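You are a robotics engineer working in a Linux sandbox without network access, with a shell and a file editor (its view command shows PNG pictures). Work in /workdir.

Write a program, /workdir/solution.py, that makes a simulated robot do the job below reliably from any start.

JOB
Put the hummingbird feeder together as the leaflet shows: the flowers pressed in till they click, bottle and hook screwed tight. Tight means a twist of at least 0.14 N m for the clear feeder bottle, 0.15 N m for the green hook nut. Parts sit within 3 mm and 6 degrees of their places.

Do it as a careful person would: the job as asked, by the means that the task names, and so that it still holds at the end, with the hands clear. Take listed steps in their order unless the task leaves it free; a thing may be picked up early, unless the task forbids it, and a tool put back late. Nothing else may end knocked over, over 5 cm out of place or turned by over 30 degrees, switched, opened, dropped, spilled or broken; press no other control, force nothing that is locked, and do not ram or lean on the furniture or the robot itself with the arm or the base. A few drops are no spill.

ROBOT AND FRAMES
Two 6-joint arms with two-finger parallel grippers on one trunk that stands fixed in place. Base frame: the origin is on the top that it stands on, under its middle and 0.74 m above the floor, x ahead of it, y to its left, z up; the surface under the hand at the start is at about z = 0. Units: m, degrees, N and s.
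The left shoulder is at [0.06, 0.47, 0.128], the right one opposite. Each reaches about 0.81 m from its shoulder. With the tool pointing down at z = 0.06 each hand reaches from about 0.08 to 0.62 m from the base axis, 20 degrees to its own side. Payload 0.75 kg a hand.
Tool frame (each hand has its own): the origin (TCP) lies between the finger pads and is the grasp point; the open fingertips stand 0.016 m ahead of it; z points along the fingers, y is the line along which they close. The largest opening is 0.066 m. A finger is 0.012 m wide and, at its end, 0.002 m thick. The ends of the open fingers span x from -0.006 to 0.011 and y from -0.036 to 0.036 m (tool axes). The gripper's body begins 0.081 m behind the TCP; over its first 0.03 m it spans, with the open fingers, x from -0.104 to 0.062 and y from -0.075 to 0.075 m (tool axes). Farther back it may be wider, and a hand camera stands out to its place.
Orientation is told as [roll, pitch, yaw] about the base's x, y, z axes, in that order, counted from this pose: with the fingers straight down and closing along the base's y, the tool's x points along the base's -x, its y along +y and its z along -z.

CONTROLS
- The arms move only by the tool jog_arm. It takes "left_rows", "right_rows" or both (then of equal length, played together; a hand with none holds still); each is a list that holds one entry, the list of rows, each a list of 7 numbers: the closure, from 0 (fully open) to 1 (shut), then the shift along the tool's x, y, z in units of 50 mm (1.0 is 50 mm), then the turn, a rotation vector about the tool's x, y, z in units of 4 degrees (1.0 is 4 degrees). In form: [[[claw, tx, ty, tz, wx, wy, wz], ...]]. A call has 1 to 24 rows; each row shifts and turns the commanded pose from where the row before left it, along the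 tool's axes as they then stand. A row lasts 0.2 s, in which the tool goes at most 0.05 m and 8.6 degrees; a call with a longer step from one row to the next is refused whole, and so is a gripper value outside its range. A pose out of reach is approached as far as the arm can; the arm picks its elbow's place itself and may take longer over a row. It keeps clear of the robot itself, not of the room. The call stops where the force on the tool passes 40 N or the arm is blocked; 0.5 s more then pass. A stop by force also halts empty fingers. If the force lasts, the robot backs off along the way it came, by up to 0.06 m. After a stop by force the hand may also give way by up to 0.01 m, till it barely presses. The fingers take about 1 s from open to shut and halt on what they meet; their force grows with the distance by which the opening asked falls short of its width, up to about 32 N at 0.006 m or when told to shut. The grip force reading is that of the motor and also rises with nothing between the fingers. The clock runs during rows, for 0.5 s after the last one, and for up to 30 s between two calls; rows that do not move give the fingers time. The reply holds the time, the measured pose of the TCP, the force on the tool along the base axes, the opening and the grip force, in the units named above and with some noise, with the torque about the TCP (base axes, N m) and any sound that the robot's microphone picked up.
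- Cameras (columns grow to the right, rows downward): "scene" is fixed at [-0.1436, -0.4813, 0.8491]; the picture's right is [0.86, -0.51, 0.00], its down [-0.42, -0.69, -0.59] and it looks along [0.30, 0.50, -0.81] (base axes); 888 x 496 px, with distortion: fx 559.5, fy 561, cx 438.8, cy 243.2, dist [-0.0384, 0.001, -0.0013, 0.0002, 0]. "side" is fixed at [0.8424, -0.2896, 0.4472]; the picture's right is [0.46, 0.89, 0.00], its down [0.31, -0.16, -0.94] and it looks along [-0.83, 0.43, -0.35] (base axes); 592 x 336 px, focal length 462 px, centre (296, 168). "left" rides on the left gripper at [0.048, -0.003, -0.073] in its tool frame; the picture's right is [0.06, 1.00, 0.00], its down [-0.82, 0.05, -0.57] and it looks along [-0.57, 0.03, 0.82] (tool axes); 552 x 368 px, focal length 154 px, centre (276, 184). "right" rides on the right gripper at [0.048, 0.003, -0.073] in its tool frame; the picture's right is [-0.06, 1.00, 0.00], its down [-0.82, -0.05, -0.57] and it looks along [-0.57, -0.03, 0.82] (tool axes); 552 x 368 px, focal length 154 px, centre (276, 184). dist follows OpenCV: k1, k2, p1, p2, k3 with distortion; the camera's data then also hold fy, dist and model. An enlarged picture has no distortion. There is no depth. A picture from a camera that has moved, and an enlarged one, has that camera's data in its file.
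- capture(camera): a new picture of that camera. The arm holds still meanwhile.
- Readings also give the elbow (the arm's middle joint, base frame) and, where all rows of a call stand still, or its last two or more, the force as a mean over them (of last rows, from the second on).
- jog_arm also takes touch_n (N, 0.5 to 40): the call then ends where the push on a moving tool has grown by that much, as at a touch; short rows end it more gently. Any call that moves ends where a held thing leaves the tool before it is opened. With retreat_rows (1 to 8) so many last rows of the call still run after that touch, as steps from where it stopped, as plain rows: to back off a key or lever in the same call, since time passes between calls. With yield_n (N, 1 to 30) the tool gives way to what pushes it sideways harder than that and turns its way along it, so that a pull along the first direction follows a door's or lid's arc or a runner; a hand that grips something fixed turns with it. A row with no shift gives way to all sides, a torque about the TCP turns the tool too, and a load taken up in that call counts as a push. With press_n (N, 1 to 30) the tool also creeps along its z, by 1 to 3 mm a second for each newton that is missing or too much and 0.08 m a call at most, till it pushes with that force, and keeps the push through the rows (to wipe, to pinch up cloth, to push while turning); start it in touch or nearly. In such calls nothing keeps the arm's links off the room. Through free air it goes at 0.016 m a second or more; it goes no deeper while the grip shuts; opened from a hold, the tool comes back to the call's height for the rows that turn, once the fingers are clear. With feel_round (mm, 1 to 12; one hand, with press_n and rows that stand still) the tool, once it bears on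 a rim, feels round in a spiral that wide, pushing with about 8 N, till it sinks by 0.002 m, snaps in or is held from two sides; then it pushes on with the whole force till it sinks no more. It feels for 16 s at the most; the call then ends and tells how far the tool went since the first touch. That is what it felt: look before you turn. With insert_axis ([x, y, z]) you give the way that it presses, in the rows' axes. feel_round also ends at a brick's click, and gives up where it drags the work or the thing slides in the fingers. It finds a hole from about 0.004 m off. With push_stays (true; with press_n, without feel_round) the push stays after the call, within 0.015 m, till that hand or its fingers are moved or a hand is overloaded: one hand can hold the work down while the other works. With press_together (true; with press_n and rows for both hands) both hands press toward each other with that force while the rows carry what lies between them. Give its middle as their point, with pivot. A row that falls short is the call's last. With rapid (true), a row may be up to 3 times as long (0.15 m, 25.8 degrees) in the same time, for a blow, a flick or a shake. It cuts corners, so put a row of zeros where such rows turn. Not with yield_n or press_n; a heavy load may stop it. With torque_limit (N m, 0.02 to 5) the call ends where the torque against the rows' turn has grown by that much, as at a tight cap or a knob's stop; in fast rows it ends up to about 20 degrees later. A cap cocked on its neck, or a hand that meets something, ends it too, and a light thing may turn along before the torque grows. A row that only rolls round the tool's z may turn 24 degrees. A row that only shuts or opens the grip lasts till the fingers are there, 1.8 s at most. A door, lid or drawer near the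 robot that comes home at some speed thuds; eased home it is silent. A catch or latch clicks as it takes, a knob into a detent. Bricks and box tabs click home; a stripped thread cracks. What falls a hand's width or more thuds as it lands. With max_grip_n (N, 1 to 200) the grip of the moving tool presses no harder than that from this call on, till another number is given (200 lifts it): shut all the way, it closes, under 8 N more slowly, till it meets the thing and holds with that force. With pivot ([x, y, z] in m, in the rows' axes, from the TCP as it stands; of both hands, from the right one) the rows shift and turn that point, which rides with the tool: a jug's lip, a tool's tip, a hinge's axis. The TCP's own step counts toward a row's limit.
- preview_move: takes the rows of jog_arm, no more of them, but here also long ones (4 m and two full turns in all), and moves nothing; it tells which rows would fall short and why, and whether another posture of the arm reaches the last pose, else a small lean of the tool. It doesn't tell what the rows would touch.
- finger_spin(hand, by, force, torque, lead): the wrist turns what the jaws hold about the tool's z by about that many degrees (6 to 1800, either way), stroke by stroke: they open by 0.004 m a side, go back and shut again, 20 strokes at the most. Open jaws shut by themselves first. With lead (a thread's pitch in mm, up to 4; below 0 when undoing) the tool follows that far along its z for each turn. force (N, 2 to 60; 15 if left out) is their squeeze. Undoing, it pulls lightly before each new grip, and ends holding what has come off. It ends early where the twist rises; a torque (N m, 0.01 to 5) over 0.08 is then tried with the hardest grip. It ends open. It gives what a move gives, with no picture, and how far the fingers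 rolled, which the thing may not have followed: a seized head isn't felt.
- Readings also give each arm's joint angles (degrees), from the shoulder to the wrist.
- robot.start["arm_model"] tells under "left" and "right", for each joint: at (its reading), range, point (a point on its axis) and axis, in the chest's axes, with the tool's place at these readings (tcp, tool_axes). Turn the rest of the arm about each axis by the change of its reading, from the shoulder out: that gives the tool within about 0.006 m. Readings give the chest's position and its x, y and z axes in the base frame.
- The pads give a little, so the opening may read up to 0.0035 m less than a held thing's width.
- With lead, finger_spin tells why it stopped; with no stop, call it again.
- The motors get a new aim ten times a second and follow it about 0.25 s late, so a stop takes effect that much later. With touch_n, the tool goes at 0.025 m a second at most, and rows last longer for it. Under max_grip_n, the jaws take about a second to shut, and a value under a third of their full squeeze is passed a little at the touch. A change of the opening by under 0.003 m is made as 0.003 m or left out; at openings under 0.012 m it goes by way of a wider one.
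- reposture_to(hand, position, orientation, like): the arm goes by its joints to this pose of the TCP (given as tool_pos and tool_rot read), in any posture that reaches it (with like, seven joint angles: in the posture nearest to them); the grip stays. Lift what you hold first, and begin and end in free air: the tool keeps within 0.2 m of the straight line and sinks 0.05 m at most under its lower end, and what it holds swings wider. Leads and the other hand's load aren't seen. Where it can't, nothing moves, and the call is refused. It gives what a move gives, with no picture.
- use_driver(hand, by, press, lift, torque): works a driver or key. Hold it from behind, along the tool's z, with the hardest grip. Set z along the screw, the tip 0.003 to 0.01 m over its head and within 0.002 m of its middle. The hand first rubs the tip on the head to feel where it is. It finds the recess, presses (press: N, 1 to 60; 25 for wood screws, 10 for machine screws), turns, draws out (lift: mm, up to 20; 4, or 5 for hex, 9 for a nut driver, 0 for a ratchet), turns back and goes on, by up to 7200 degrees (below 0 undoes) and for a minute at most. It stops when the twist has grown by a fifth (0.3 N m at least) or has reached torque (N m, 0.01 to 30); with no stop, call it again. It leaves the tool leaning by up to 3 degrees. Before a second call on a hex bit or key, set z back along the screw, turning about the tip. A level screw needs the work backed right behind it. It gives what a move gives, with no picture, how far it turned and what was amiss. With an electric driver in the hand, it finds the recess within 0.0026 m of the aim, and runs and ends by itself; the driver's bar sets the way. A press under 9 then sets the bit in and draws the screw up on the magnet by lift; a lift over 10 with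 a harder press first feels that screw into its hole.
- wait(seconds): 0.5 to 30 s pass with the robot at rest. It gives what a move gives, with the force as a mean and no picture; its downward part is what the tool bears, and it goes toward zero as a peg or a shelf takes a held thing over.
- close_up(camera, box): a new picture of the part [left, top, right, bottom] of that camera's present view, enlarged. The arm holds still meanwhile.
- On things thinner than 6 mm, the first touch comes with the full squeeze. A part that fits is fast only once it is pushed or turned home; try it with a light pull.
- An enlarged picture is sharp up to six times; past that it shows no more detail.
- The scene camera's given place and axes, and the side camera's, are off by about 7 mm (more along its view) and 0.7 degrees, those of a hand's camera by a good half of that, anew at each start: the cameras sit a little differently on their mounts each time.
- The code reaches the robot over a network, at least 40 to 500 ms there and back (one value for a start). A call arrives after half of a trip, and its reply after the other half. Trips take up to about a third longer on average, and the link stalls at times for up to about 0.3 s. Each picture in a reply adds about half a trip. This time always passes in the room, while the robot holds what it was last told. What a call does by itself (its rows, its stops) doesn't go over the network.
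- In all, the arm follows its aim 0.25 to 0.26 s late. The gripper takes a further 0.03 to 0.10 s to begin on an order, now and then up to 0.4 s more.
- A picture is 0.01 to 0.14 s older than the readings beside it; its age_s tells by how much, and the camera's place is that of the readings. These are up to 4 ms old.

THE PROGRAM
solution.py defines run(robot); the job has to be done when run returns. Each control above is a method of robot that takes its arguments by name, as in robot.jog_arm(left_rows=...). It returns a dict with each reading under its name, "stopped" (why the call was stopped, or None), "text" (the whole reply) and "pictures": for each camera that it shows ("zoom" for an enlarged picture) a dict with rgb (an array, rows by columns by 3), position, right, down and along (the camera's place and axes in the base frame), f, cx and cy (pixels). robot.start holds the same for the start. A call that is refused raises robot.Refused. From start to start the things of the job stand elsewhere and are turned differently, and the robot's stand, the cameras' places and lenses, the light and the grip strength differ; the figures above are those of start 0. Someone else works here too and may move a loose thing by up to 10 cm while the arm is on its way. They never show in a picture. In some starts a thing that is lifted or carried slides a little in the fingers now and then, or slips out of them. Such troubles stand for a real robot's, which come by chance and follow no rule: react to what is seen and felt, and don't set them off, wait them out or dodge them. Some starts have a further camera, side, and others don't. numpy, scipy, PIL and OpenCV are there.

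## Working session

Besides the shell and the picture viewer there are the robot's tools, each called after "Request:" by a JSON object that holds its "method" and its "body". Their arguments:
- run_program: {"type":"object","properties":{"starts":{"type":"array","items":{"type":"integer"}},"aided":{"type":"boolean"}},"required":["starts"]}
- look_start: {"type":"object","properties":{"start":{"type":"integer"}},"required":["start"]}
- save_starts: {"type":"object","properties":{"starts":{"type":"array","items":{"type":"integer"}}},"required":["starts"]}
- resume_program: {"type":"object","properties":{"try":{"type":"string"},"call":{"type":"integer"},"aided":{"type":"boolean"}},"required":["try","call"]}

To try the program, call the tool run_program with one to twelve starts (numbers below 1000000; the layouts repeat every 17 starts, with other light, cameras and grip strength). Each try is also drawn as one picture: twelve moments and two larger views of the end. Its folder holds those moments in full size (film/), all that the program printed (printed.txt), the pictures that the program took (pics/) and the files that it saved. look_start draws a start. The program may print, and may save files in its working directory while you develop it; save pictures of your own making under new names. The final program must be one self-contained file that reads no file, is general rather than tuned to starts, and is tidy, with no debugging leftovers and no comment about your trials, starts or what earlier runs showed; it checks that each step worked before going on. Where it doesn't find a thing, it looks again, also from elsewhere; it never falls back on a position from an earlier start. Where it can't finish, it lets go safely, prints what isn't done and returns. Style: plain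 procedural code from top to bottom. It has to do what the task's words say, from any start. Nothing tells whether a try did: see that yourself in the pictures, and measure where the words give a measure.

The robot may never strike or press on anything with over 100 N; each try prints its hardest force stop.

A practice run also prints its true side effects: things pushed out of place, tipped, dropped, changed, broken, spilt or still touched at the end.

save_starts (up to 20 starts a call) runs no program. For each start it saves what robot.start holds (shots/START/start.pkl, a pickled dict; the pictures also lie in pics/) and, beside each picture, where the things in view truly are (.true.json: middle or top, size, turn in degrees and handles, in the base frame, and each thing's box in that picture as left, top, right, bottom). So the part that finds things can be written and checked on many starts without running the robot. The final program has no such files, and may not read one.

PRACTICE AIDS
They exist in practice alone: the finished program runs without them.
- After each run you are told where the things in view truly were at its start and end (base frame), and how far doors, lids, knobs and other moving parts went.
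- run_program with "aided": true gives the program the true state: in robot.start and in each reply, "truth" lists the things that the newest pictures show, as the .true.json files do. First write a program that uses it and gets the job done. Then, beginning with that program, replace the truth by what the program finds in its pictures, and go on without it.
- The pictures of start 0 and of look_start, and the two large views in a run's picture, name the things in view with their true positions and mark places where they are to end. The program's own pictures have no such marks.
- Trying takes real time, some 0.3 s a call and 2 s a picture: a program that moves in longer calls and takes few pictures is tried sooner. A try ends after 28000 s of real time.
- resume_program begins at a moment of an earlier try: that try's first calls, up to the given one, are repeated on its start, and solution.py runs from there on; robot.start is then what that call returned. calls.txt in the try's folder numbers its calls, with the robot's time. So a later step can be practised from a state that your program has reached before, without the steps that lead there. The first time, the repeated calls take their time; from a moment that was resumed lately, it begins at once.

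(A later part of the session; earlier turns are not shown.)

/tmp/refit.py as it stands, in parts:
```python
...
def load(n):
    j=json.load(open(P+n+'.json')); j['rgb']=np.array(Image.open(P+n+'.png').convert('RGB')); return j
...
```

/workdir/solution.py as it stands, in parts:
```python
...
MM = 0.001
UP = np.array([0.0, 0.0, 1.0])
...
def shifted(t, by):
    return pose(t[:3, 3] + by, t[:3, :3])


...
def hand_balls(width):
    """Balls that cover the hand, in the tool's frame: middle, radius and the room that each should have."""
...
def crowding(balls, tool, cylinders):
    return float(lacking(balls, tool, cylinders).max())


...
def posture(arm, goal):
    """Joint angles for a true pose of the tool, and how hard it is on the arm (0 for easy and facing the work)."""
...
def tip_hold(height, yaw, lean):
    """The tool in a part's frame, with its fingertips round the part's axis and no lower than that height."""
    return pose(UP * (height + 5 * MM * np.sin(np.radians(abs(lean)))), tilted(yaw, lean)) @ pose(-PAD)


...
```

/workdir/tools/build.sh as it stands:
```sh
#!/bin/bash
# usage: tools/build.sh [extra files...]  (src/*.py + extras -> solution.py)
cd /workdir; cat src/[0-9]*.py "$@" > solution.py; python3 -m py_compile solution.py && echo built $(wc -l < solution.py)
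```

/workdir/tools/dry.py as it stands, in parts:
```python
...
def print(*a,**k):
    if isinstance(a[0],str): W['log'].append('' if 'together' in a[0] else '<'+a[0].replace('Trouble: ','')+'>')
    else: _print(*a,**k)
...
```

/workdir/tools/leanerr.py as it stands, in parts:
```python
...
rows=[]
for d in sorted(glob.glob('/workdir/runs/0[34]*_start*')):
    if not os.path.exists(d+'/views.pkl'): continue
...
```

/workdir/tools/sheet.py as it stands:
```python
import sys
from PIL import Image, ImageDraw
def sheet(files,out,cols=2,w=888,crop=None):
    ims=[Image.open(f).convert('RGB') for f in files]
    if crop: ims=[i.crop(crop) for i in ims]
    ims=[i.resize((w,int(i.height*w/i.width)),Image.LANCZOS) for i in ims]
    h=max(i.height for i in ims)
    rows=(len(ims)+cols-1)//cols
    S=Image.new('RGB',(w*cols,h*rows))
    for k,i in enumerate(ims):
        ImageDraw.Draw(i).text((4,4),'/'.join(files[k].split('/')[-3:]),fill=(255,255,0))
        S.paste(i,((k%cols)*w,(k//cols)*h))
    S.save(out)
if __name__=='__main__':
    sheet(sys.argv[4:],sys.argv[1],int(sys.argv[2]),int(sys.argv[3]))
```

```bash
cd /workdir && cat src/50_plan.py; cat tools/dryall.sh; sed -n 1,200p tools/dry.py
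```

```text
# ---------------------------------------------------------------- keeping clear

HIGH, LOW = 0.19, 0.045
ELBOW_ROOM_ASIDE, ELBOW_ROOM_BEHIND, WALL_DISTANCE = 0.05, 0.11, 0.09
PAD = np.array([3.4 * MM, 0.0, TIP])
TRUNK = [(0, 0, 0, 0.06, 0.05), (0, 0, 0, 0.11, 0.035)] + [
    (-0.305 * (z - 0.07), 0, z - 0.02, z + 0.02, 0.034) for z in np.arange(0.12, 0.6, 0.04)]
BULK = {"dish": [(0, 26, 58), (0, 40, 18)], "ring": [(0, 14, 59), (0, 7, 82)], "flower": [(0, 17, 14)],
        "bottle": [(0, 134, 26), (0, 160, 5)], "roof": [(0, 10, 61), (0, 20, 40), (0, 34, 11)],
        "nut": [(0, 19, 13), (0, 52, 13)]}


def hand_balls(width):
    """Balls that cover the hand, in the tool's frame: middle, radius and the room that each should have."""
    half = width / MM / 2
    finger = [(0.5, half + 1, 15, 1.5, 2), (6.5, half + 1, 15, 1.5, 2), (2, half + 3, 4, 6, 3),
              (1, half + 7, -10, 11, 5), (0, half + 12, -28, 16, 8), (0, half + 22, -52, 21, 10)]
    rail = [(x, y, -97, 17, 14) for x in (-14, 14) for y in (20, 59)]
    body = [(50, 0, -76, 17, 14), (42, 0, -105, 20, 14), (-55, 0, -125, 30, 16), (-78, 0, -125, 32, 16),
            (0, 0, -140, 38, 16), (0, 0, -200, 48, 16)]
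    half_hand = np.array(finger + rail, float)
    return np.vstack([half_hand, half_hand * [1, -1, 1, 1, 1], body]) * MM


def obstacles(cell, but=None):
    """What stands about, as upright cylinders: x, y, foot, top, radius and the number of the thing (0 for the trunk).

    The leaflet may stand anywhere before or behind the span of the parts, and leans away from them.
    There may be a wall outside each shoulder.
    """
    things = [TRUNK]
    for arm in cell["arms"].values():
        x, y, _ = arm["points"][1]
        things.append([(x, y, 0, 0.03, 0.1), (x, y, 0, 0.17, 0.06)])
        things.append([(x, y + np.sign(y) * (5 + WALL_DISTANCE), 0, 1, 5)])
    for end, way in zip(cell["span"], (-1, 1)):
        things.append([(end + way * (5 + 0.45 * z), 0, z, z + 0.03, 5) for z in np.arange(0, 0.25, 0.03)])
    standing = [(SHAPES[name], where) for name, where in cell["at"].items() if name != but]
    if "dish" in cell["at"] and but != "dish":
        standing += [(shape, cell["at"]["dish"] @ seat) for shape, seat in cell["fitted"]]
    for shape, where in standing:
        x, y, z = where[:3, 3]
        things.append([(x, y, z + low * MM, z + high * MM, radius * MM) for low, high, radius in BULK[shape["name"]]])
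    return np.array([(*row, number) for number, rows in enumerate(things) for row in rows], float)


def lacking(balls, tool, cylinders):
    """By how far each ball lacks its room from each cylinder and, in the last column, from the top."""
    middles = place(tool, balls[:, :3])
    sideways = np.linalg.norm(middles[:, None, :2] - cylinders[:, :2], axis=-1) - cylinders[:, 4]
    lengthways = np.maximum(cylinders[:, 2] - middles[:, 2:], middles[:, 2:] - cylinders[:, 3])
    gap = np.hypot(np.maximum(sideways, 0), np.maximum(lengthways, 0)) + np.minimum(np.maximum(sideways, lengthways), 0)
    needed = balls[:, 3:4] + balls[:, 4:5]
    return np.maximum(np.c_[needed - gap, needed * (balls[:, 3:4] >= 0.01) - middles[:, 2:]], 0)


def crowding(balls, tool, cylinders):
    return float(lacking(balls, tool, cylinders).max())


def overhang(arm, joints):
    """By how much the elbow stands out too far behind or on the arm's own side, where there may be a wall."""
    upper_arm = arm["points"][2] - arm["points"][1]
    for k in (1, 0):
        upper_arm = turn(arm["axes"][k] * (joints[k] - arm["zero"][k])) @ upper_arm
    ahead, aside = upper_arm[0], upper_arm[1] * np.sign(arm["points"][1, 1])
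    return max(0.0, np.hypot(aside, max(ahead, 0)) * (aside > 0) - ELBOW_ROOM_ASIDE, -ahead - ELBOW_ROOM_BEHIND)


def joint_room(arm, joints):
    return np.degrees(np.minimum(joints - arm["limits"][:, 0], arm["limits"][:, 1] - joints))


def posture(arm, goal):
    """Joint angles for a true pose of the tool, and how hard it is on the arm (0 for easy and facing the work)."""
    wrist = place(goal, (0, 0, -0.2)) - arm["points"][1]
    joints = np.radians([0.0, 10.0, 90.0, 0.0, 80.0, 0.0])
    facing = heading(chain(arm, joints)[0][:3, 3] - arm["points"][1])
    joints[0] = np.radians(wrap(heading(wrist) - facing)) * arm["axes"][0, 2]
    tool, jacobian = chain(arm, joints)
    rolled = heading((tool[:3, :3].T @ swing(goal[:3, 2], tool[:3, 2]) @ goal[:3, :3])[:, 0])
    joints[5] = np.radians(rolled) * np.dot(jacobian[3:, 5], tool[:3, 2])
    joints = joints_for(arm, goal, joints) - arm["offsets"]
    joints[5] = wrap(joints[5], 2 * np.pi)
    strain = np.maximum([8, 8, 8, 8, 8, 12] - joint_room(arm, joints), 0).sum()
    strain += 0.15 * max(0.0, 45 - np.degrees(joints[2]))
    strain += max(0.0, abs(wrap(-heading(wrist) * np.sign(arm["points"][1, 1]) - 55)) - 85)
    return joints, strain + 500 * max(0.0, size(wrist) - arm["length"] + 0.004) + 2000 * overhang(arm, joints)


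def easiest(arm, choices, width, cylinders, lift=0.0):
    """The index of the (cost, tool pose) choice with most room that the arm reaches well, also when lifted."""
    balls = hand_balls(width)
    costs = [cost + max(crowding(balls, shifted(tool, UP * up), cylinders) for up in {0.0, lift / 2, lift}) / MM
             + arm["leeway"] * np.random.random() for cost, tool in choices]
    best = (np.inf, 0)
    for k in np.argsort(costs):
        if costs[k] >= best[0]:
            break
        joints, strain = posture(arm, choices[k][1])
        if lift:
            strain = max(strain, posture(arm, shifted(choices[k][1], UP * lift))[1])
        best = min(best, (costs[k] + strain + 0.3 * abs(joints[5] - arm["joints"][5]), k))
    return best[1]


def within_reach(arm, goal):
    """The pose, lowered till the arm reaches it."""
    wrist = place(goal, (0, 0, -0.2)) - arm["points"][1]
    highest = np.sqrt(max((arm["length"] - 0.005) ** 2 - size(wrist[:2]) ** 2, 0.0))
    return shifted(goal, UP * min(0.0, highest - wrist[2]))


def raised(arm, tool, height):
    """The pose lifted as far toward that height as the arm reaches, and moved out till the elbow has room."""
    away = unit(unit((place(tool, (0, 0, -0.2)) - arm["points"][1]) * [1, 1, 0]) + [0.5, 0, 0])
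    for distance in np.arange(0, 0.16, 0.01):
        lifted = within_reach(arm, shifted(tool, UP * height + away * distance))
        if overhang(arm, posture(arm, lifted)[0]) == 0:
            break
    return lifted if lifted[2, 3] > tool[2, 3] else tool


def route(arm, stops, by_joints):
    """Joint angles along the way through these poses: slowly and straight to the first and to the last."""
    path = [arm["joints"]]
    for k, stop in enumerate(stops):
        across = 0 < k < len(stops) - 1
        if across and by_joints:
            change = posture(arm, stop)[0] - path[-1]
            count = int(np.degrees(max(np.abs(change[:3]).max() / 3.5, np.abs(change).max() / 6.5))) + 1
            path += [path[-1] + change * (n + 1) / count for n in range(count)]
        elif size(difference(true_pose(arm, path[-1]), stop)) > 2 * MM:
            path += straight_path(arm, stop, 0.035 if across else 0.02, path[-1])
    return path


def risk_of(arm, path, balls, cylinders):
    """How much more room a path lacks on the way than at its ends, summed over the things and the parts of the arm."""
    lacks = np.array([lacking(balls, true_pose(arm, joints), cylinders) for joints in path])
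    things, parts = np.r_[cylinders[:, 5], -1], np.digitize(balls[:, 3], (0.1 * MM, 16.5 * MM))
    courses = [lacks[:, parts == part][:, :, things == thing].max((1, 2)) * (2 if thing == 0 else 1)
               for thing in set(things) for part in set(parts)]
    courses.append([2 * overhang(arm, joints) for joints in path] + [0.0])
    courses.append([max(0.0, 1 - joint_room(arm, joints).min()) * 2 * MM for joints in path])
    leaps = np.abs(np.diff(path, axis=0)).max(initial=0.0)
    return sum(max(lack) - max(lack[0], lack[-1]) for lack in courses) + 0.2 * max(0.0, leaps - 0.25)


def travel(cell, arm, goal, floor):
    """Go up, across and down to a pose in free air, with the hand and its load at least floor above the top."""
    balls, cylinders, best = hand_balls(arm["width"]), obstacles(cell), (np.inf, None)
    if arm["held"]:
        load = place(arm["held"][1], arm["held"][0]["edges"][::7, :3])
        balls = np.vstack([balls, np.c_[load, np.zeros(len(load)), np.full(len(load), 0.012)]])
    balls[:, 4] += 0.008
    for detour, extra in [(d, e) for d in (0.0, 0.07, 0.14) for e in (0.0, 0.03, 0.06, 0.1, 0.14, 0.18)]:
        first, last = [raised(arm, tool, floor + extra - (place(tool, balls[:, :3])[:, 2] - balls[:, 3]).min())
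                       for tool in (true_pose(arm), goal)]
        between = within_reach(arm, pose((first[:3, 3] + last[:3, 3]) / 2 + [detour, 0, 0], first[:3, :3]))
        for by_joints in (False, True):
            path = route(arm, [first] + [between] * (detour > 0) + [last, goal], by_joints)
            risk = risk_of(arm, path, balls, cylinders)
            if risk < best[0] - MM:
                best = (risk, path)
        if best[0] < MM:
            break
    if best[0] > 0.035:
        raise Trouble(f"the {arm['hand']} arm has no free way")
    if len(best[1]) > 1:
        follow(arm, best[1][1:])


def tilted(yaw, lean):
    """The tool's orientation at a yaw, its body leaning by so many degrees toward the side of its camera."""
    return spin(yaw) @ DOWNWARD @ turn([0.0, -np.radians(lean), 0.0])


def rise(arm, height):
    move(arm, within_reach(arm, shifted(true_pose(arm), UP * height)), step=0.012)


def park(cell, arm):
    side = np.sign(arm["points"][1, 1])
    travel(cell, arm, pose((0.28, 0.41 * side, 0.28), tilted(-20 * side, 0)), HIGH)
    if cell["working"] == arm["hand"]:
        cell["working"] = None


def call_up(cell, arm):
    """Make this arm the working one; the other gets out of its way."""
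    if cell["working"] not in (None, arm["hand"]):
        park(cell, cell["arms"][cell["working"]])
    cell["working"] = arm["hand"]
    return arm


def stretch(arm, point):
    """How far a point is from the arm's shoulder, seen from above."""
    return np.linalg.norm(np.asarray(point)[..., :2] - arm["points"][1, :2], axis=-1)


def nearest_arm(cell, point, or_busy=False):
    """The arm nearest to a point; unless told otherwise, one with an empty hand."""
    return min(cell["arms"].values(), key=lambda arm: stretch(arm, point) + bool(arm["held"] and not or_busy))


def holder(cell, name):
    return next((arm for arm in cell["arms"].values() if arm["held"] and arm["held"][0]["name"] == name), None)
#!/bin/bash
# usage: dryall.sh from to
cd /workdir; a=$1; b=$2; m=$(( (a+b)/2 ))
OMP_NUM_THREADS=1 python3 tools/dry.py $(seq $a $m) > /tmp/d1.txt 2>&1 &
OMP_NUM_THREADS=1 python3 tools/dry.py $(seq $((m+1)) $b) > /tmp/d2.txt 2>&1; wait; cat /tmp/d1.txt /tmp/d2.txt
"""Kinematic dry run with true places: usage dry.py layouts... ; reports elbow overhang, joint limits, crowding."""
exec(open('/workdir/tools/dev.py').read())
import time
FRICTION_LAG=np.zeros(6); W={}; VERB=os.environ.get('V')
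def note(arm,q):
    by=W['step']+'/'+W.get('fn','')
    cyl=obstacles(W['cell'],W.get('but',())); cyl=cyl[cyl[:,4]<1]
    c=crowding(hand_balls(arm['width'])*[1,1,1,1,0],true_pose(arm,q),cyl) if W.get('fn')=='travel' else 0
    tg=crowding(hand_balls(arm['width'])*[1,1,1,1,0]+[0,0,0,0,.1],true_pose(arm,q),np.array(TRUNK,float))-.1
    for k,v in (('trunk',tg/MM+8),('elbow',overhang(arm,q)/MM-8),('limit',-joint_room(arm,q).min()),('crowd',c/MM-2)):
        if v>0: W['bad'][(by,k)]=max(W['bad'].get((by,k),0),round(v))
def jog(arm,rows,**o):
    t=chain(arm,arm['joints'])[0]; q=arm['joints']
    for r in rows:
        t=t@pose(np.array(r[1:4])*.05,turn(np.radians(np.array(r[4:])*4))); q=joints_for(arm,t,q); note(arm,q); W['rows']+=1
    arm.update(joints=q,read=t,force=np.zeros(3),moment=np.zeros(3),width=(1-arm['grip'])*.066 if arm['grip']<1 else W.get('w',0))
    return {'stopped':None,'text':''}
_travel,_take=travel,take
_risk=risk_of
def risk_of(*a): r=_risk(*a); W['risks'].append(r); return r
def travel(*a):
    W['fn']='travel'; W['risks']=[]; _travel(*a); W['fn']=''; r=min(W['risks'])/MM; k=(W['step']+'/'+sys._getframe(1).f_code.co_name,'risk')
    if r>4: W['bad'][k]=max(W['bad'].get(k,0),round(r))
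def take(cell,arm,shape,holds,grip=None):
    W['w']=(grip or GRIPS[shape['name']])[1]; p=cell['at'][shape['name']]; _take(cell,arm,shape,holds,grip)
    W['T']=[(n,t) for n,t in W['T'] if not(n==shape['name'] and size(t[:3,3]-p[:3,3])<.01)]
    W['log'].append(f"{shape['name'][:3]}:{arm['hand'][0]}{angle_between(true_pose(arm)[:3,2],-UP):.0f}")
_put_down=put_down
def put_down(cell,arm,point):
    n=arm['held'][0]['name']; _put_down(cell,arm,point); cell['at'][n]=pose(point,upright(cell['at'][n])[:3,:3]); W['T'].append((n,cell['at'][n]))
    W['log'].append(f"->{(point[:2]*1e3).round().astype(int)}")
def near(shape,p,r): return sorted([t for n,t in W['T'] if n==shape['name'] and size(t[:2,3]-p[:2])<r],key=lambda t:size(t[:2,3]-p[:2]))
def sightings(cell,shape,pictures): return [t[:3,3] for t in near(shape,np.zeros(3),1)]
def fixed_pictures(cell):
    if cell['working']: park(cell,cell['arms'][cell['working']])
def overview(cell,arm): cell['bare']=W['bare']
def measure_fallen(*a): return None
def likely_places(shape,view,p,reach,count): return [(1,t[:3,3]) for t in near(shape,p,reach)]
def measure(arm,shape,where,afresh=False): return (near(shape,where[:3,3],.02)+[None])[0]
def find_mount(arm): return True
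def measure_held(*a): return True
def check_held(arm): pass
def disturb(n):
    rng=W['rng']; T=W['T']; i=[k for k,_ in T].index(n); r={'dish':.082 if W['cell']['fitted'] else .06,'ring':.082,'roof':.061,'nut':.013,'flower':.04,'bottle':.05}
    for _ in range(200):
        t=shifted(T[i][1],bearing(rng.uniform(0,360))*rng.uniform(.05,.1))
        if size(t[:2,3])>r[n]+.055 and -.09+r[n]<t[0,3]<.35-r[n] and all(size(t[:2,3]-u[:2,3])>r[n]+r[m]+.005 for m,u in T if m!=n): T[i]=(n,t); break
    W['log'].append(f"[{n} moved {(T[i][1][:2,3]*1e3).round().astype(int)}]")
def _dish(cell):
    if W.get('when')==len(cell['fitted']) and cell['loose'] is None and W['step']!='survey': W['when']=None; disturb('dish')
    if not near(DISH,cell['at']['dish'][:3,3],.02): raise Trouble('dish gone')
def check_both(cell,arm,seat):
    _dish(cell); return held_parts(arm)[0][1][:3,3]-(cell['at']['dish']@seat)[:3,3]
def inspect(cell,arm,shape,seat): return seat
def touch_down(arm,depth):
    if W['step']=='put_roof' and arm['held'] and arm['held'][0] is ROOF and 0.12<held_parts(arm)[0][1][2,3]<0.155: depth-=.008
    move(arm,shifted(true_pose(arm),-UP*depth)); return depth
def bear_down(*a): pass
def press_till_click(arm,f): arm['heard']='snap' if len(f)>5 or not os.environ.get('P') else ''
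def run_down(cell,arm,seat,h,f): roll(arm,100,10)
def tighten(*a): return True
def stud_tip(cell,arm,drift=0.0):
    if arm['held']: _dish(cell)
    return place(cell['at']['dish'],UP*STUD_TIP)
def look(*a): pass
def fit(shape,where,*a,**k): return where,1
if os.environ.get('X'): exec(open(os.environ['X']).read())
for _n in ('put_ring','put_flower','put_bottle','put_roof','put_nut','survey'):
    def _w(f,n=_n):
        def g(cell): W['step']=n; return f(cell)
        g.__name__=n; return g
    globals()[_n]=_w(globals()[_n])
STEPS=[(n,globals()[f.__name__]) for n,f in STEPS]
_assemble=assemble
def assemble(cell): W['cell']=cell; _assemble(cell)
_print=print
def print(*a,**k):
    if isinstance(a[0],str): W['log'].append('' if 'together' in a[0] else '<'+a[0].replace('Trouble: ','')+'>')
    else: _print(*a,**k)
for s in map(int,sys.argv[1:]):
    st=pickle.load(open(f'/workdir/shots/{s%17}/start.pkl','rb')); rng=np.random.default_rng(s)
    class R:
        start=st; Refused=KeyboardInterrupt
        def capture(camera): return st
    T=[]; bare=(MAP[...,0]>-.08)
    for t in truth_of(s%17):
        k=kind_of(t['name']); c=np.array(t['centre'])
        if k: T.append((k,pose((c[0],c[1],SH[k]['rest']),spin(t['yaw']))))
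        elif 'board' in t['name']:
            l=np.abs((MAP-c)@spin(t['yaw'])); bare&=~((l[...,0]<.105)&(l[...,1]<.06))
    W.update(T=T,bad={},log=[],rows=0,step='set',bare=bare,cell={'arms':{},'span':(-9,9),'at':{},'fitted':[]},rng=rng,when=None); t0=time.time()
    if 17<=s<170: disturb(('dish','ring','roof','nut')[rng.integers(4)])
    if s>=170: W['when']=(0,1,3,5,6,7)[rng.integers(6)]
    run(R)
    print(s,*W['log'],'rows',W['rows'],f'{time.time()-t0:.0f}s',{f'{a}:{b}':v for (a,b),v in W['bad'].items()},flush=True)
```

```bash
cd /workdir && python3 - <<'E'
import glob,json,numpy as np
for d in sorted(glob.glob('runs/046_start*')):
    a=[json.load(open(f)) for f in sorted(glob.glob(d+'/pics/*zoom.json'))]
    print(d[-3:], 'flattest look %.0f deg lean'%(max(np.degrees(np.arccos(-j['along'][2])) for j in a)-35), sum(j['along'][2]>-0.27 for j in a))
E
(time tools/dryall.sh 0 50) > /tmp/dry_old.txt 2>&1; grep -o 'bot:[lr][0-9]*' /tmp/dry_old.txt | sort | uniq -c; grep -E 'bot:[lr]4' /tmp/dry_old.txt | cut -c1-260; tail -4 /tmp/dry_old.txt
```

```text
212 flattest look 23 deg lean 0
213 flattest look 22 deg lean 0
214 flattest look 21 deg lean 0
215 flattest look 20 deg lean 0
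216 flattest look 21 deg lean 0
217 flattest look 34 deg lean 0
218 flattest look 40 deg lean 1
219 flattest look 33 deg lean 0
220 flattest look 23 deg lean 0
221 flattest look 20 deg lean 0
222 flattest look 48 deg lean 13
223 flattest look 40 deg lean 2
      3 bot:l16
      8 bot:r15
     16 bot:r16
     21 bot:r30
      3 bot:r45
5 nut:r20 ->[ 280 -115] rin:l0 flo:r0 flo:r0 flo:r10 flo:r10 bot:r45 roo:l0 nut:r0  rows 1125 4s {}
22 [nut moved [304  25]] nut:l20 ->[295 115] rin:l0 flo:r0 flo:r0 flo:r10 flo:r10 bot:r45 roo:l0 nut:l0  rows 1075 4s {}
39 [nut moved [232 -41]] nut:r0 ->[ 265 -130] rin:l0 flo:r0 flo:r0 flo:r10 flo:r10 bot:r45 roo:l0 nut:r0  rows 1119 4s {}

real	1m54.235s
user	3m35.733s
sys	0m0.356s
```

```bash
cd /workdir && cmp solution.py backup/solution_046.py && echo "solution = validated build"; grep -n 'for lean in (0, 15, 30, 45)' src/*.py
cat > /tmp/x35.py <<'E'
BOTTLE_HOLDS = [(0.1 * abs(lean - 15), tip_hold(0.1, yaw, lean)) for yaw in range(0, 360, 15) for lean in LEANS] if (LEANS:=eval(os.environ['L'])) else None
_easiest=easiest
def easiest(arm,choices,width,cyl,lift=0.0):
    k=_easiest(arm,choices,width,cyl,lift)
    if W['step']=='put_bottle' and sys._getframe(1).f_code.co_name in('take','carry_over'):
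        t=choices[k][1]; W['log'].append('{%s strain %.1f/%.1f crowd %.1f}'%(sys._getframe(1).f_code.co_name,posture(arm,t)[1],posture(arm,shifted(t,UP*lift))[1],crowding(hand_balls(width),t,cyl)/MM))
    return k
E
for L in '(0,15,30,45)' '(0,15,30,35)' '(0,15,30)'; do echo "== $L"; L=$L X=/tmp/x35.py OMP_NUM_THREADS=1 python3 tools/dry.py 5 22 1 18 | sed 's/.*\(bot:[lr][0-9]*\)/\1/;' | cut -c1-200; L=$L X=/tmp/x35.py OMP_NUM_THREADS=1 python3 tools/dry.py 5 1 | grep -o '{take[^}]*}'; done
```

```text
solution = validated build
src/65_handle.py:28:                for yaw in range(0, 360, 15) for lean in (0, 15, 30, 45)]
== (0,15,30,45)
bot:r45 {carry_over strain 0.0/0.0 crowd 0.0} roo:l0 nut:r0  rows 1125 4s {}
bot:r45 {carry_over strain 0.0/0.0 crowd 0.0} roo:l0 nut:l0  rows 1075 4s {}
bot:r30 {carry_over strain 0.0/0.0 crowd 0.0} roo:l24 nut:r0  rows 939 4s {}
bot:r30 {carry_over strain 0.0/0.0 crowd 0.0} roo:l24 nut:r0  rows 956 4s {}
{take strain 0.0/0.0 crowd 0.0}
{take strain 0.0/0.0 crowd 0.0}
== (0,15,30,35)
bot:r35 {carry_over strain 0.0/0.0 crowd 0.0} roo:l0 nut:r0  rows 1133 3s {}
bot:r35 {carry_over strain 0.0/0.0 crowd 0.0} roo:l0 nut:l0  rows 1083 4s {}
bot:r30 {carry_over strain 0.0/0.0 crowd 0.0} roo:l24 nut:r0  rows 939 4s {}
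bot:r30 {carry_over strain 0.0/0.0 crowd 0.0} roo:l24 nut:r0  rows 956 4s {}
{take strain 0.0/0.0 crowd 0.0}
{take strain 0.0/0.0 crowd 0.0}
== (0,15,30)
bot:r30 {carry_over strain 0.0/0.0 crowd 0.0} roo:l0 nut:r0  rows 1166 3s {}
bot:r30 {carry_over strain 0.0/0.0 crowd 0.0} roo:l0 nut:l0  rows 1116 4s {}
bot:r30 {carry_over strain 0.0/0.0 crowd 0.0} roo:l24 nut:r0  rows 939 4s {}
bot:r30 {carry_over strain 0.0/0.0 crowd 0.0} roo:l24 nut:r0  rows 956 4s {}
{take strain 0.0/0.0 crowd 0.0}
{take strain 0.0/0.0 crowd 0.0}
```

```bash
cd /workdir && P=runs/046_start216/pics; python3 tools/sheet.py pics/a.png 6 320 $(ls $P/*.png | sed -n 13,48p)
```

```text
(no output)
```

View /workdir/pics/a.png

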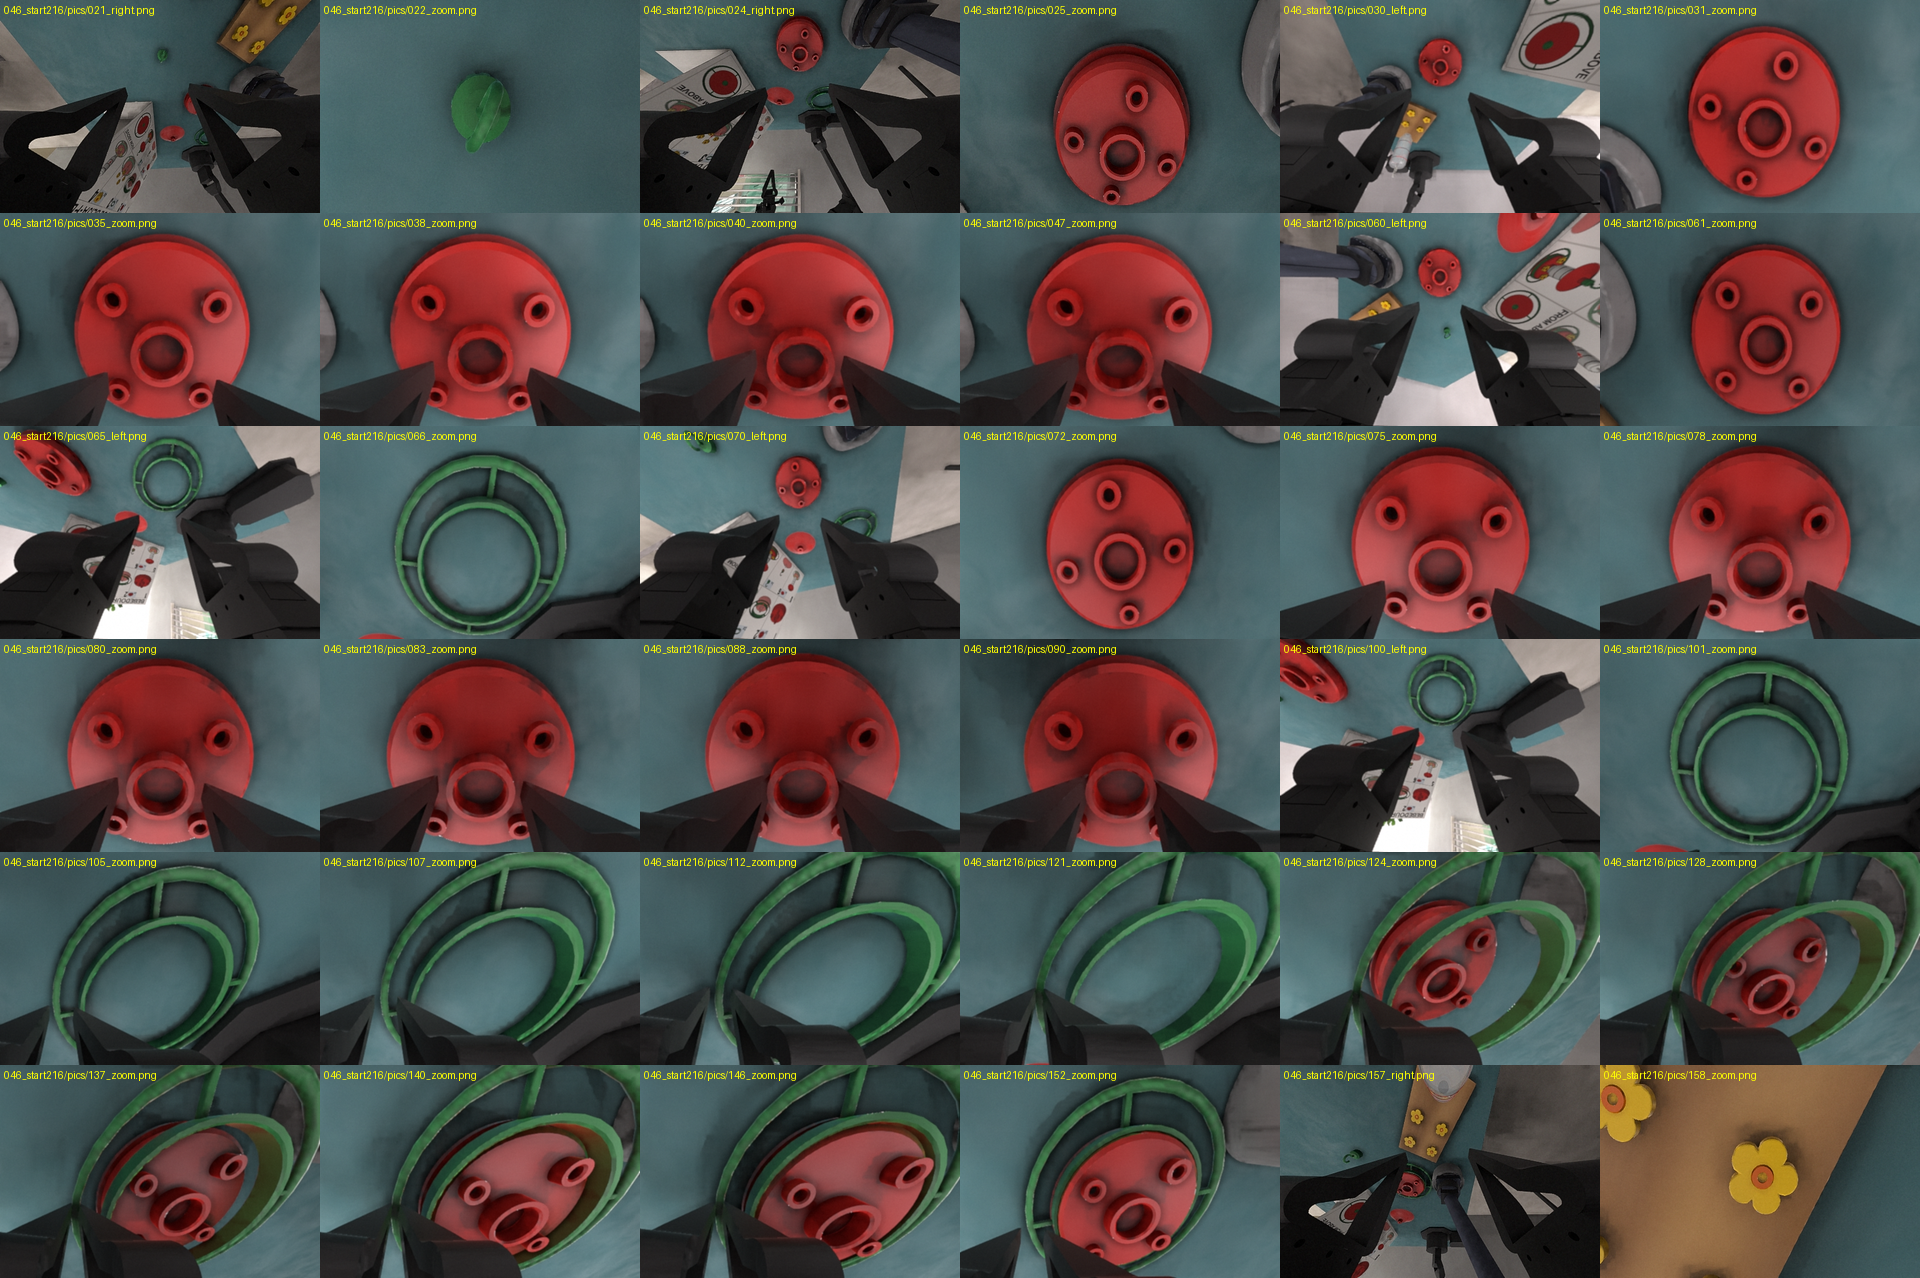

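```bash
cd /workdir && P=runs/046_start216/pics; ls $P/*.png | xargs -n1 basename | sed 's/.png//' | tr '\n' ' ' | cut -c1-2500; python3 tools/sheet.py pics/a.png 6 320 $(ls $P/*.png | awk -F/ '{n=substr($NF,1,3)+0; if(n>=415 && n<=545) print}' | head -36); sed -n 38,47p runs/046_start216/calls.txt | tr '\n' ';'
```

```text
000_left 000_right 000_scene 000_side 003_right 005_zoom 010_left 011_zoom 012_scene 013_side 017_right 018_zoom 021_right 022_zoom 024_right 025_zoom 030_left 031_zoom 035_zoom 038_zoom 040_zoom 047_zoom 060_left 061_zoom 065_left 066_zoom 070_left 072_zoom 075_zoom 078_zoom 080_zoom 083_zoom 088_zoom 090_zoom 100_left 101_zoom 105_zoom 107_zoom 112_zoom 121_zoom 124_zoom 128_zoom 137_zoom 140_zoom 146_zoom 152_zoom 157_right 158_zoom 162_zoom 164_zoom 166_zoom 168_zoom 173_zoom 175_zoom 185_zoom 187_zoom 193_zoom 196_zoom 204_zoom 205_zoom 208_right 209_zoom 213_zoom 215_zoom 217_zoom 222_zoom 227_zoom 229_zoom 231_zoom 234_zoom 241_zoom 242_zoom 245_right 246_zoom 250_zoom 253_zoom 255_zoom 261_zoom 267_zoom 269_zoom 272_zoom 276_zoom 284_zoom 285_zoom 287_right 288_zoom 291_zoom 294_zoom 296_zoom 301_zoom 307_zoom 310_zoom 312_zoom 315_zoom 321_zoom 322_zoom 325_right 326_zoom 329_zoom 333_zoom 335_zoom 340_zoom 349_zoom 351_zoom 353_zoom 354_zoom 362_zoom 371_zoom 384_zoom 394_zoom 407_zoom 412_left 413_zoom 416_zoom 417_zoom 420_zoom 422_left 423_zoom 426_zoom 428_zoom 430_zoom 437_zoom 445_zoom 452_left 453_zoom 456_left 457_zoom 461_zoom 462_zoom 465_zoom 468_left 469_zoom 472_zoom 474_zoom 476_zoom 481_zoom 490_zoom 492_zoom 493_zoom 513_zoom 516_right 517_zoom 520_zoom 522_zoom 524_zoom 526_zoom 534_zoom 538_zoom 541_zoom 545_zoom 553_zoom 569_zoom 581_zoom 588_zoom 615_zoom 
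38 72.1 s jog_arm;39 74.0 s jog_arm;40 75.5 s jog_arm;41 77.9 s jog_arm;42 79.3 s jog_arm;43 81.1 s jog_arm;44 83.2 s jog_arm;45 84.3 s jog_arm;46 86.8 s jog_arm;47 87.3 s capture;
```

View /workdir/pics/a.png

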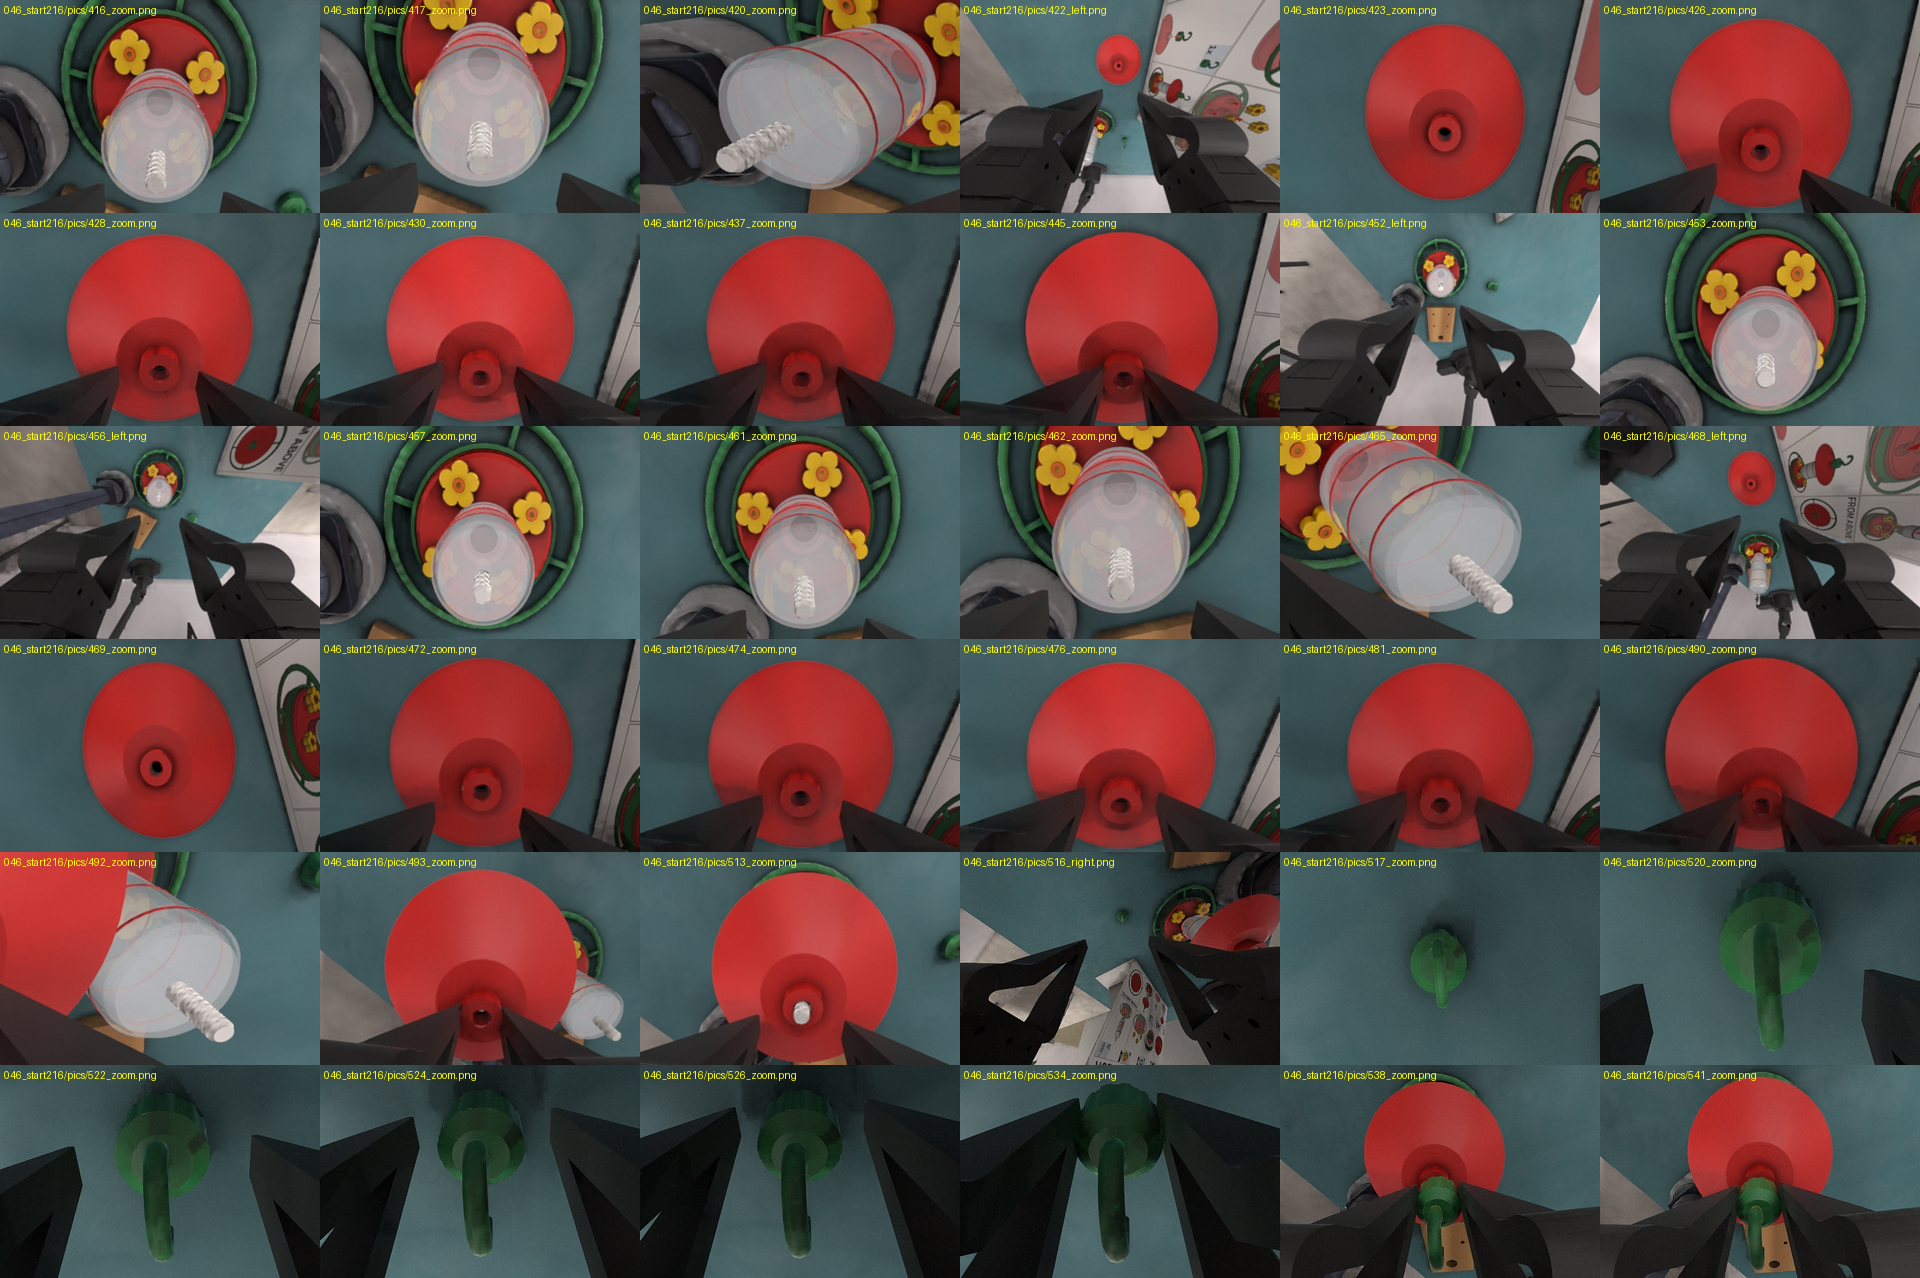

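```bash
cd /workdir && python3 - <<'E'
p='src/65_handle.py'; s=open(p).read()
old='''BOTTLE_HOLDS = [(0.1 * abs(lean - 15), tip_hold(0.1, yaw, lean))
                for yaw in range(0, 360, 15) for lean in (0, 15, 30, 45)]
'''
new='''# The steepest lean is a last resort: the camera then sees too little of the dish to judge the bottle's height well.
BOTTLE_HOLDS = [(cost, tip_hold(0.1, yaw, lean))
                for yaw in range(0, 360, 15) for lean, cost in ((0, 1.5), (15, 0.0), (30, 1.5), (45, 12.0))]
'''
assert s.count(old)==1; open(p,'w').write(s.replace(old,new))
E
tools/build.sh && awk 'length>120' solution.py | wc -l && cp solution.py backup/solution_051.py && diff backup/solution_046.py solution.py
tools/dryall.sh 0 50 > /tmp/dry_new.txt 2>&1; grep -o 'bot:[lr][0-9]*' /tmp/dry_new.txt | sort | uniq -c; echo "flags old/new:"; grep -c -v '{}$' /tmp/dry_old.txt /tmp/dry_new.txt; grep -v '{}$' /tmp/dry_new.txt | cut -c1-240; grep -c '<' /tmp/dry_old.txt /tmp/dry_new.txt
```

```text
built 2049
0
1365,1366c1365,1367
< BOTTLE_HOLDS = [(0.1 * abs(lean - 15), tip_hold(0.1, yaw, lean))
<                 for yaw in range(0, 360, 15) for lean in (0, 15, 30, 45)]
---
> # The steepest lean is a last resort: the camera then sees too little of the dish to judge the bottle's height well.
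> BOTTLE_HOLDS = [(cost, tip_hold(0.1, yaw, lean))
>                 for yaw in range(0, 360, 15) for lean, cost in ((0, 1.5), (15, 0.0), (30, 1.5), (45, 12.0))]
      3 bot:l16
      8 bot:r15
     16 bot:r16
     24 bot:r30
flags old/new:
/tmp/dry_old.txt:4
/tmp/dry_new.txt:0
/tmp/dry_old.txt:0
/tmp/dry_new.txt:0
```

```bash
cd /workdir && tools/build.sh tools/debug.py
```

```text
built 2174
```

Request:
{"method": "run_program", "body": {"starts": [158,175,171], "aided": true}}

```text
start 158: the program ran to its end; ended at 828 s after 565 calls; force stops 0; side effects: none; picture: runs/051_start158/film.png
truly, at the start (base frame, m): red feeder dish middle [0.154, 0.009, 0.02], turned -93.0 degrees; green perch ring middle [0.023, 0.268, 0.006], turned -70.0 degrees; red feeder roof middle [0.224, 0.245, 0.017], turned -94.0 degrees; yellow feeder flower middle [0.074, -0.207, 0.019], turned -87.0 degrees; yellow feeder flower middle [0.077, -0.267, 0.019], turned -87.0 degrees; yellow feeder flower middle [0.134, -0.204, 0.019], turned -87.0 degrees; yellow feeder flower middle [0.137, -0.264, 0.019], turned -87.0 degrees; clear feeder bottle middle [0.111, -0.334, 0.086], turned -87.0 degrees; green hook nut middle [0.287, -0.027, 0.026], turned -115.0 degrees; leaflet middle [0.44, 0.179, 0.133], turned -95.0 degrees; drying board middle [0.107, -0.27, 0.009], turned -87.0 degrees
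truly, at the end (base frame, m): red feeder dish middle [0.145, 0.014, 0.02], turned -97.0 degrees; green perch ring middle [0.145, 0.014, 0.012], turned -98.0 degrees; red feeder roof middle [0.145, 0.013, 0.159], turned 157.0 degrees; yellow feeder flower middle [0.122, 0.044, 0.036], turned -80.0 degrees; yellow feeder flower middle [0.114, -0.011, 0.036], turned -95.0 degrees; yellow feeder flower middle [0.176, 0.037, 0.036], turned -96.0 degrees; yellow feeder flower middle [0.169, -0.018, 0.036], turned -93.0 degrees; clear feeder bottle middle [0.145, 0.014, 0.108], turned -33.0 degrees; green hook nut middle [0.145, 0.014, 0.202], turned -105.0 degrees; leaflet middle [0.44, 0.179, 0.133], turned -95.0 degrees; drying board middle [0.107, -0.27, 0.009], turned -87.0 degrees
Trouble: the left arm was stopped on its way.
Trouble: the left arm was stopped on its way.
The feeder is put together.
calls 565 views 158 clock 828.2

start 175: the program ran to its end; ended at 804 s after 554 calls; force stops 0; side effects: none; picture: runs/051_start175/film.png
truly, at the start (base frame, m): red feeder dish middle [0.154, 0.009, 0.02], turned -93.0 degrees; green perch ring middle [0.023, 0.268, 0.006], turned -70.0 degrees; red feeder roof middle [0.224, 0.245, 0.017], turned -94.0 degrees; yellow feeder flower middle [0.074, -0.207, 0.019], turned -87.0 degrees; yellow feeder flower middle [0.077, -0.267, 0.019], turned -87.0 degrees; yellow feeder flower middle [0.134, -0.204, 0.019], turned -87.0 degrees; yellow feeder flower middle [0.137, -0.264, 0.019], turned -87.0 degrees; clear feeder bottle middle [0.111, -0.334, 0.086], turned -87.0 degrees; green hook nut middle [0.287, -0.027, 0.026], turned -115.0 degrees; leaflet middle [0.44, 0.179, 0.133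], turned -95.0 degrees; drying board middle [0.107, -0.27, 0.009], turned -87.0 degrees
truly, at the end (base frame, m): red feeder dish middle [0.154, 0.018, 0.02], turned -98.0 degrees; green perch ring middle [0.154, 0.019, 0.012], turned -99.0 degrees; red feeder roof middle [0.154, 0.019, 0.159], turned -112.0 degrees; yellow feeder flower middle [0.177, -0.014, 0.036], turned -111.0 degrees; yellow feeder flower middle [0.185, 0.041, 0.036], turned -96.0 degrees; yellow feeder flower middle [0.123, -0.006, 0.036], turned -80.0 degrees; yellow feeder flower middle [0.131, 0.049, 0.036], turned -100.0 degrees; clear feeder bottle middle [0.154, 0.018, 0.108], turned -122.0 degrees; green hook nut middle [0.154, 0.018, 0.202], turned -122.0 degrees; leaflet middle [0.44, 0.179, 0.133], turned -95.0 degrees; drying board middle [0.107, -0.27, 0.009], turned -88.0 degrees
Trouble: the right arm was stopped on its way.
The feeder is put together.
calls 554 views 139 clock 804.3

start 171: the program ran to its end; ended at 734 s after 490 calls; force stops 0; side effects: none; picture: runs/051_start171/film.png
truly, at the start (base frame, m): red feeder dish middle [0.168, -0.068, 0.02], turned -108.0 degrees; green perch ring middle [0.031, 0.204, 0.006], turned -67.0 degrees; red feeder roof middle [0.225, 0.152, 0.017], turned -92.0 degrees; yellow feeder flower middle [0.076, -0.194, 0.019], turned -93.0 degrees; yellow feeder flower middle [0.072, -0.254, 0.019], turned -93.0 degrees; yellow feeder flower middle [0.135, -0.197, 0.019], turned -93.0 degrees; yellow feeder flower middle [0.132, -0.257, 0.019], turned -93.0 degrees; clear feeder bottle middle [0.098, -0.324, 0.086], turned -93.0 degrees; green hook nut middle [0.271, -0.21, 0.026], turned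 -69.0 degrees; leaflet middle [0.413, 0.161, 0.133], turned -86.0 degrees; drying board middle [0.102, -0.259, 0.009], turned -93.0 degrees
truly, at the end (base frame, m): red feeder dish middle [0.165, -0.069, 0.02], turned -114.0 degrees; green perch ring middle [0.165, -0.068, 0.012], turned -23.0 degrees; red feeder roof middle [0.165, -0.069, 0.159], turned -64.0 degrees; yellow feeder flower middle [0.201, -0.056, 0.036], turned -123.0 degrees; yellow feeder flower middle [0.15, -0.034, 0.036], turned -97.0 degrees; yellow feeder flower middle [0.178, -0.106, 0.036], turned -155.0 degrees; yellow feeder flower middle [0.128, -0.084, 0.036], turned -80.0 degrees; clear feeder bottle middle [0.165, -0.069, 0.108], turned -83.0 degrees; green hook nut middle [0.164, -0.069, 0.202], turned -3.0 degrees; leaflet middle [0.413, 0.161, 0.133], turned -86.0 degrees; drying board middle [0.102, -0.261, 0.009], turned -93.0 degrees
Trouble: the roof is no longer where it stood.
The feeder is put together.
calls 490 views 130 clock 733.6
```

```bash
cd /workdir && tools/build.sh && cmp solution.py backup/solution_051.py && echo "tidy build restored"; python3 - <<'E'
s=open('/workdir/tools/leanerr.py').read().replace("0[34]*_start*","051_start*"); exec(s)
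E
grep -c -E 'LEANT|TROUBLE' runs/051_start*/log.txt; for d in runs/051_start*; do echo $d snaps $(grep -c 'snap' $d/log.txt) $(awk '/== tighten/{if(m)printf "%s ",m; m=0; on=1} /== let_go/{on=0} on&&/ROLL/{for(i=1;i<=NF;i++) if($i=="Mz"&&$(i+1)>m) m=$(i+1)} END{print m}' $d/log.txt); done
```

```text
built 2049
tidy build restored
lean 28 051_start175 n4 err -0.6 max 1.2 dish 0.90 bottle 0.83
lean 29 051_start171 n2 err -0.6 max 1.2 dish 0.92 bottle 0.79
lean 30 051_start158 n3 err -0.4 max 0.6 dish 0.91 bottle 0.75
runs/051_start158/log.txt:3
runs/051_start171/log.txt:2
runs/051_start175/log.txt:2
runs/051_start158 snaps 4 0.24 0.27
runs/051_start171 snaps 4 0.23 0.26
runs/051_start175 snaps 4 0.27 0.26
```

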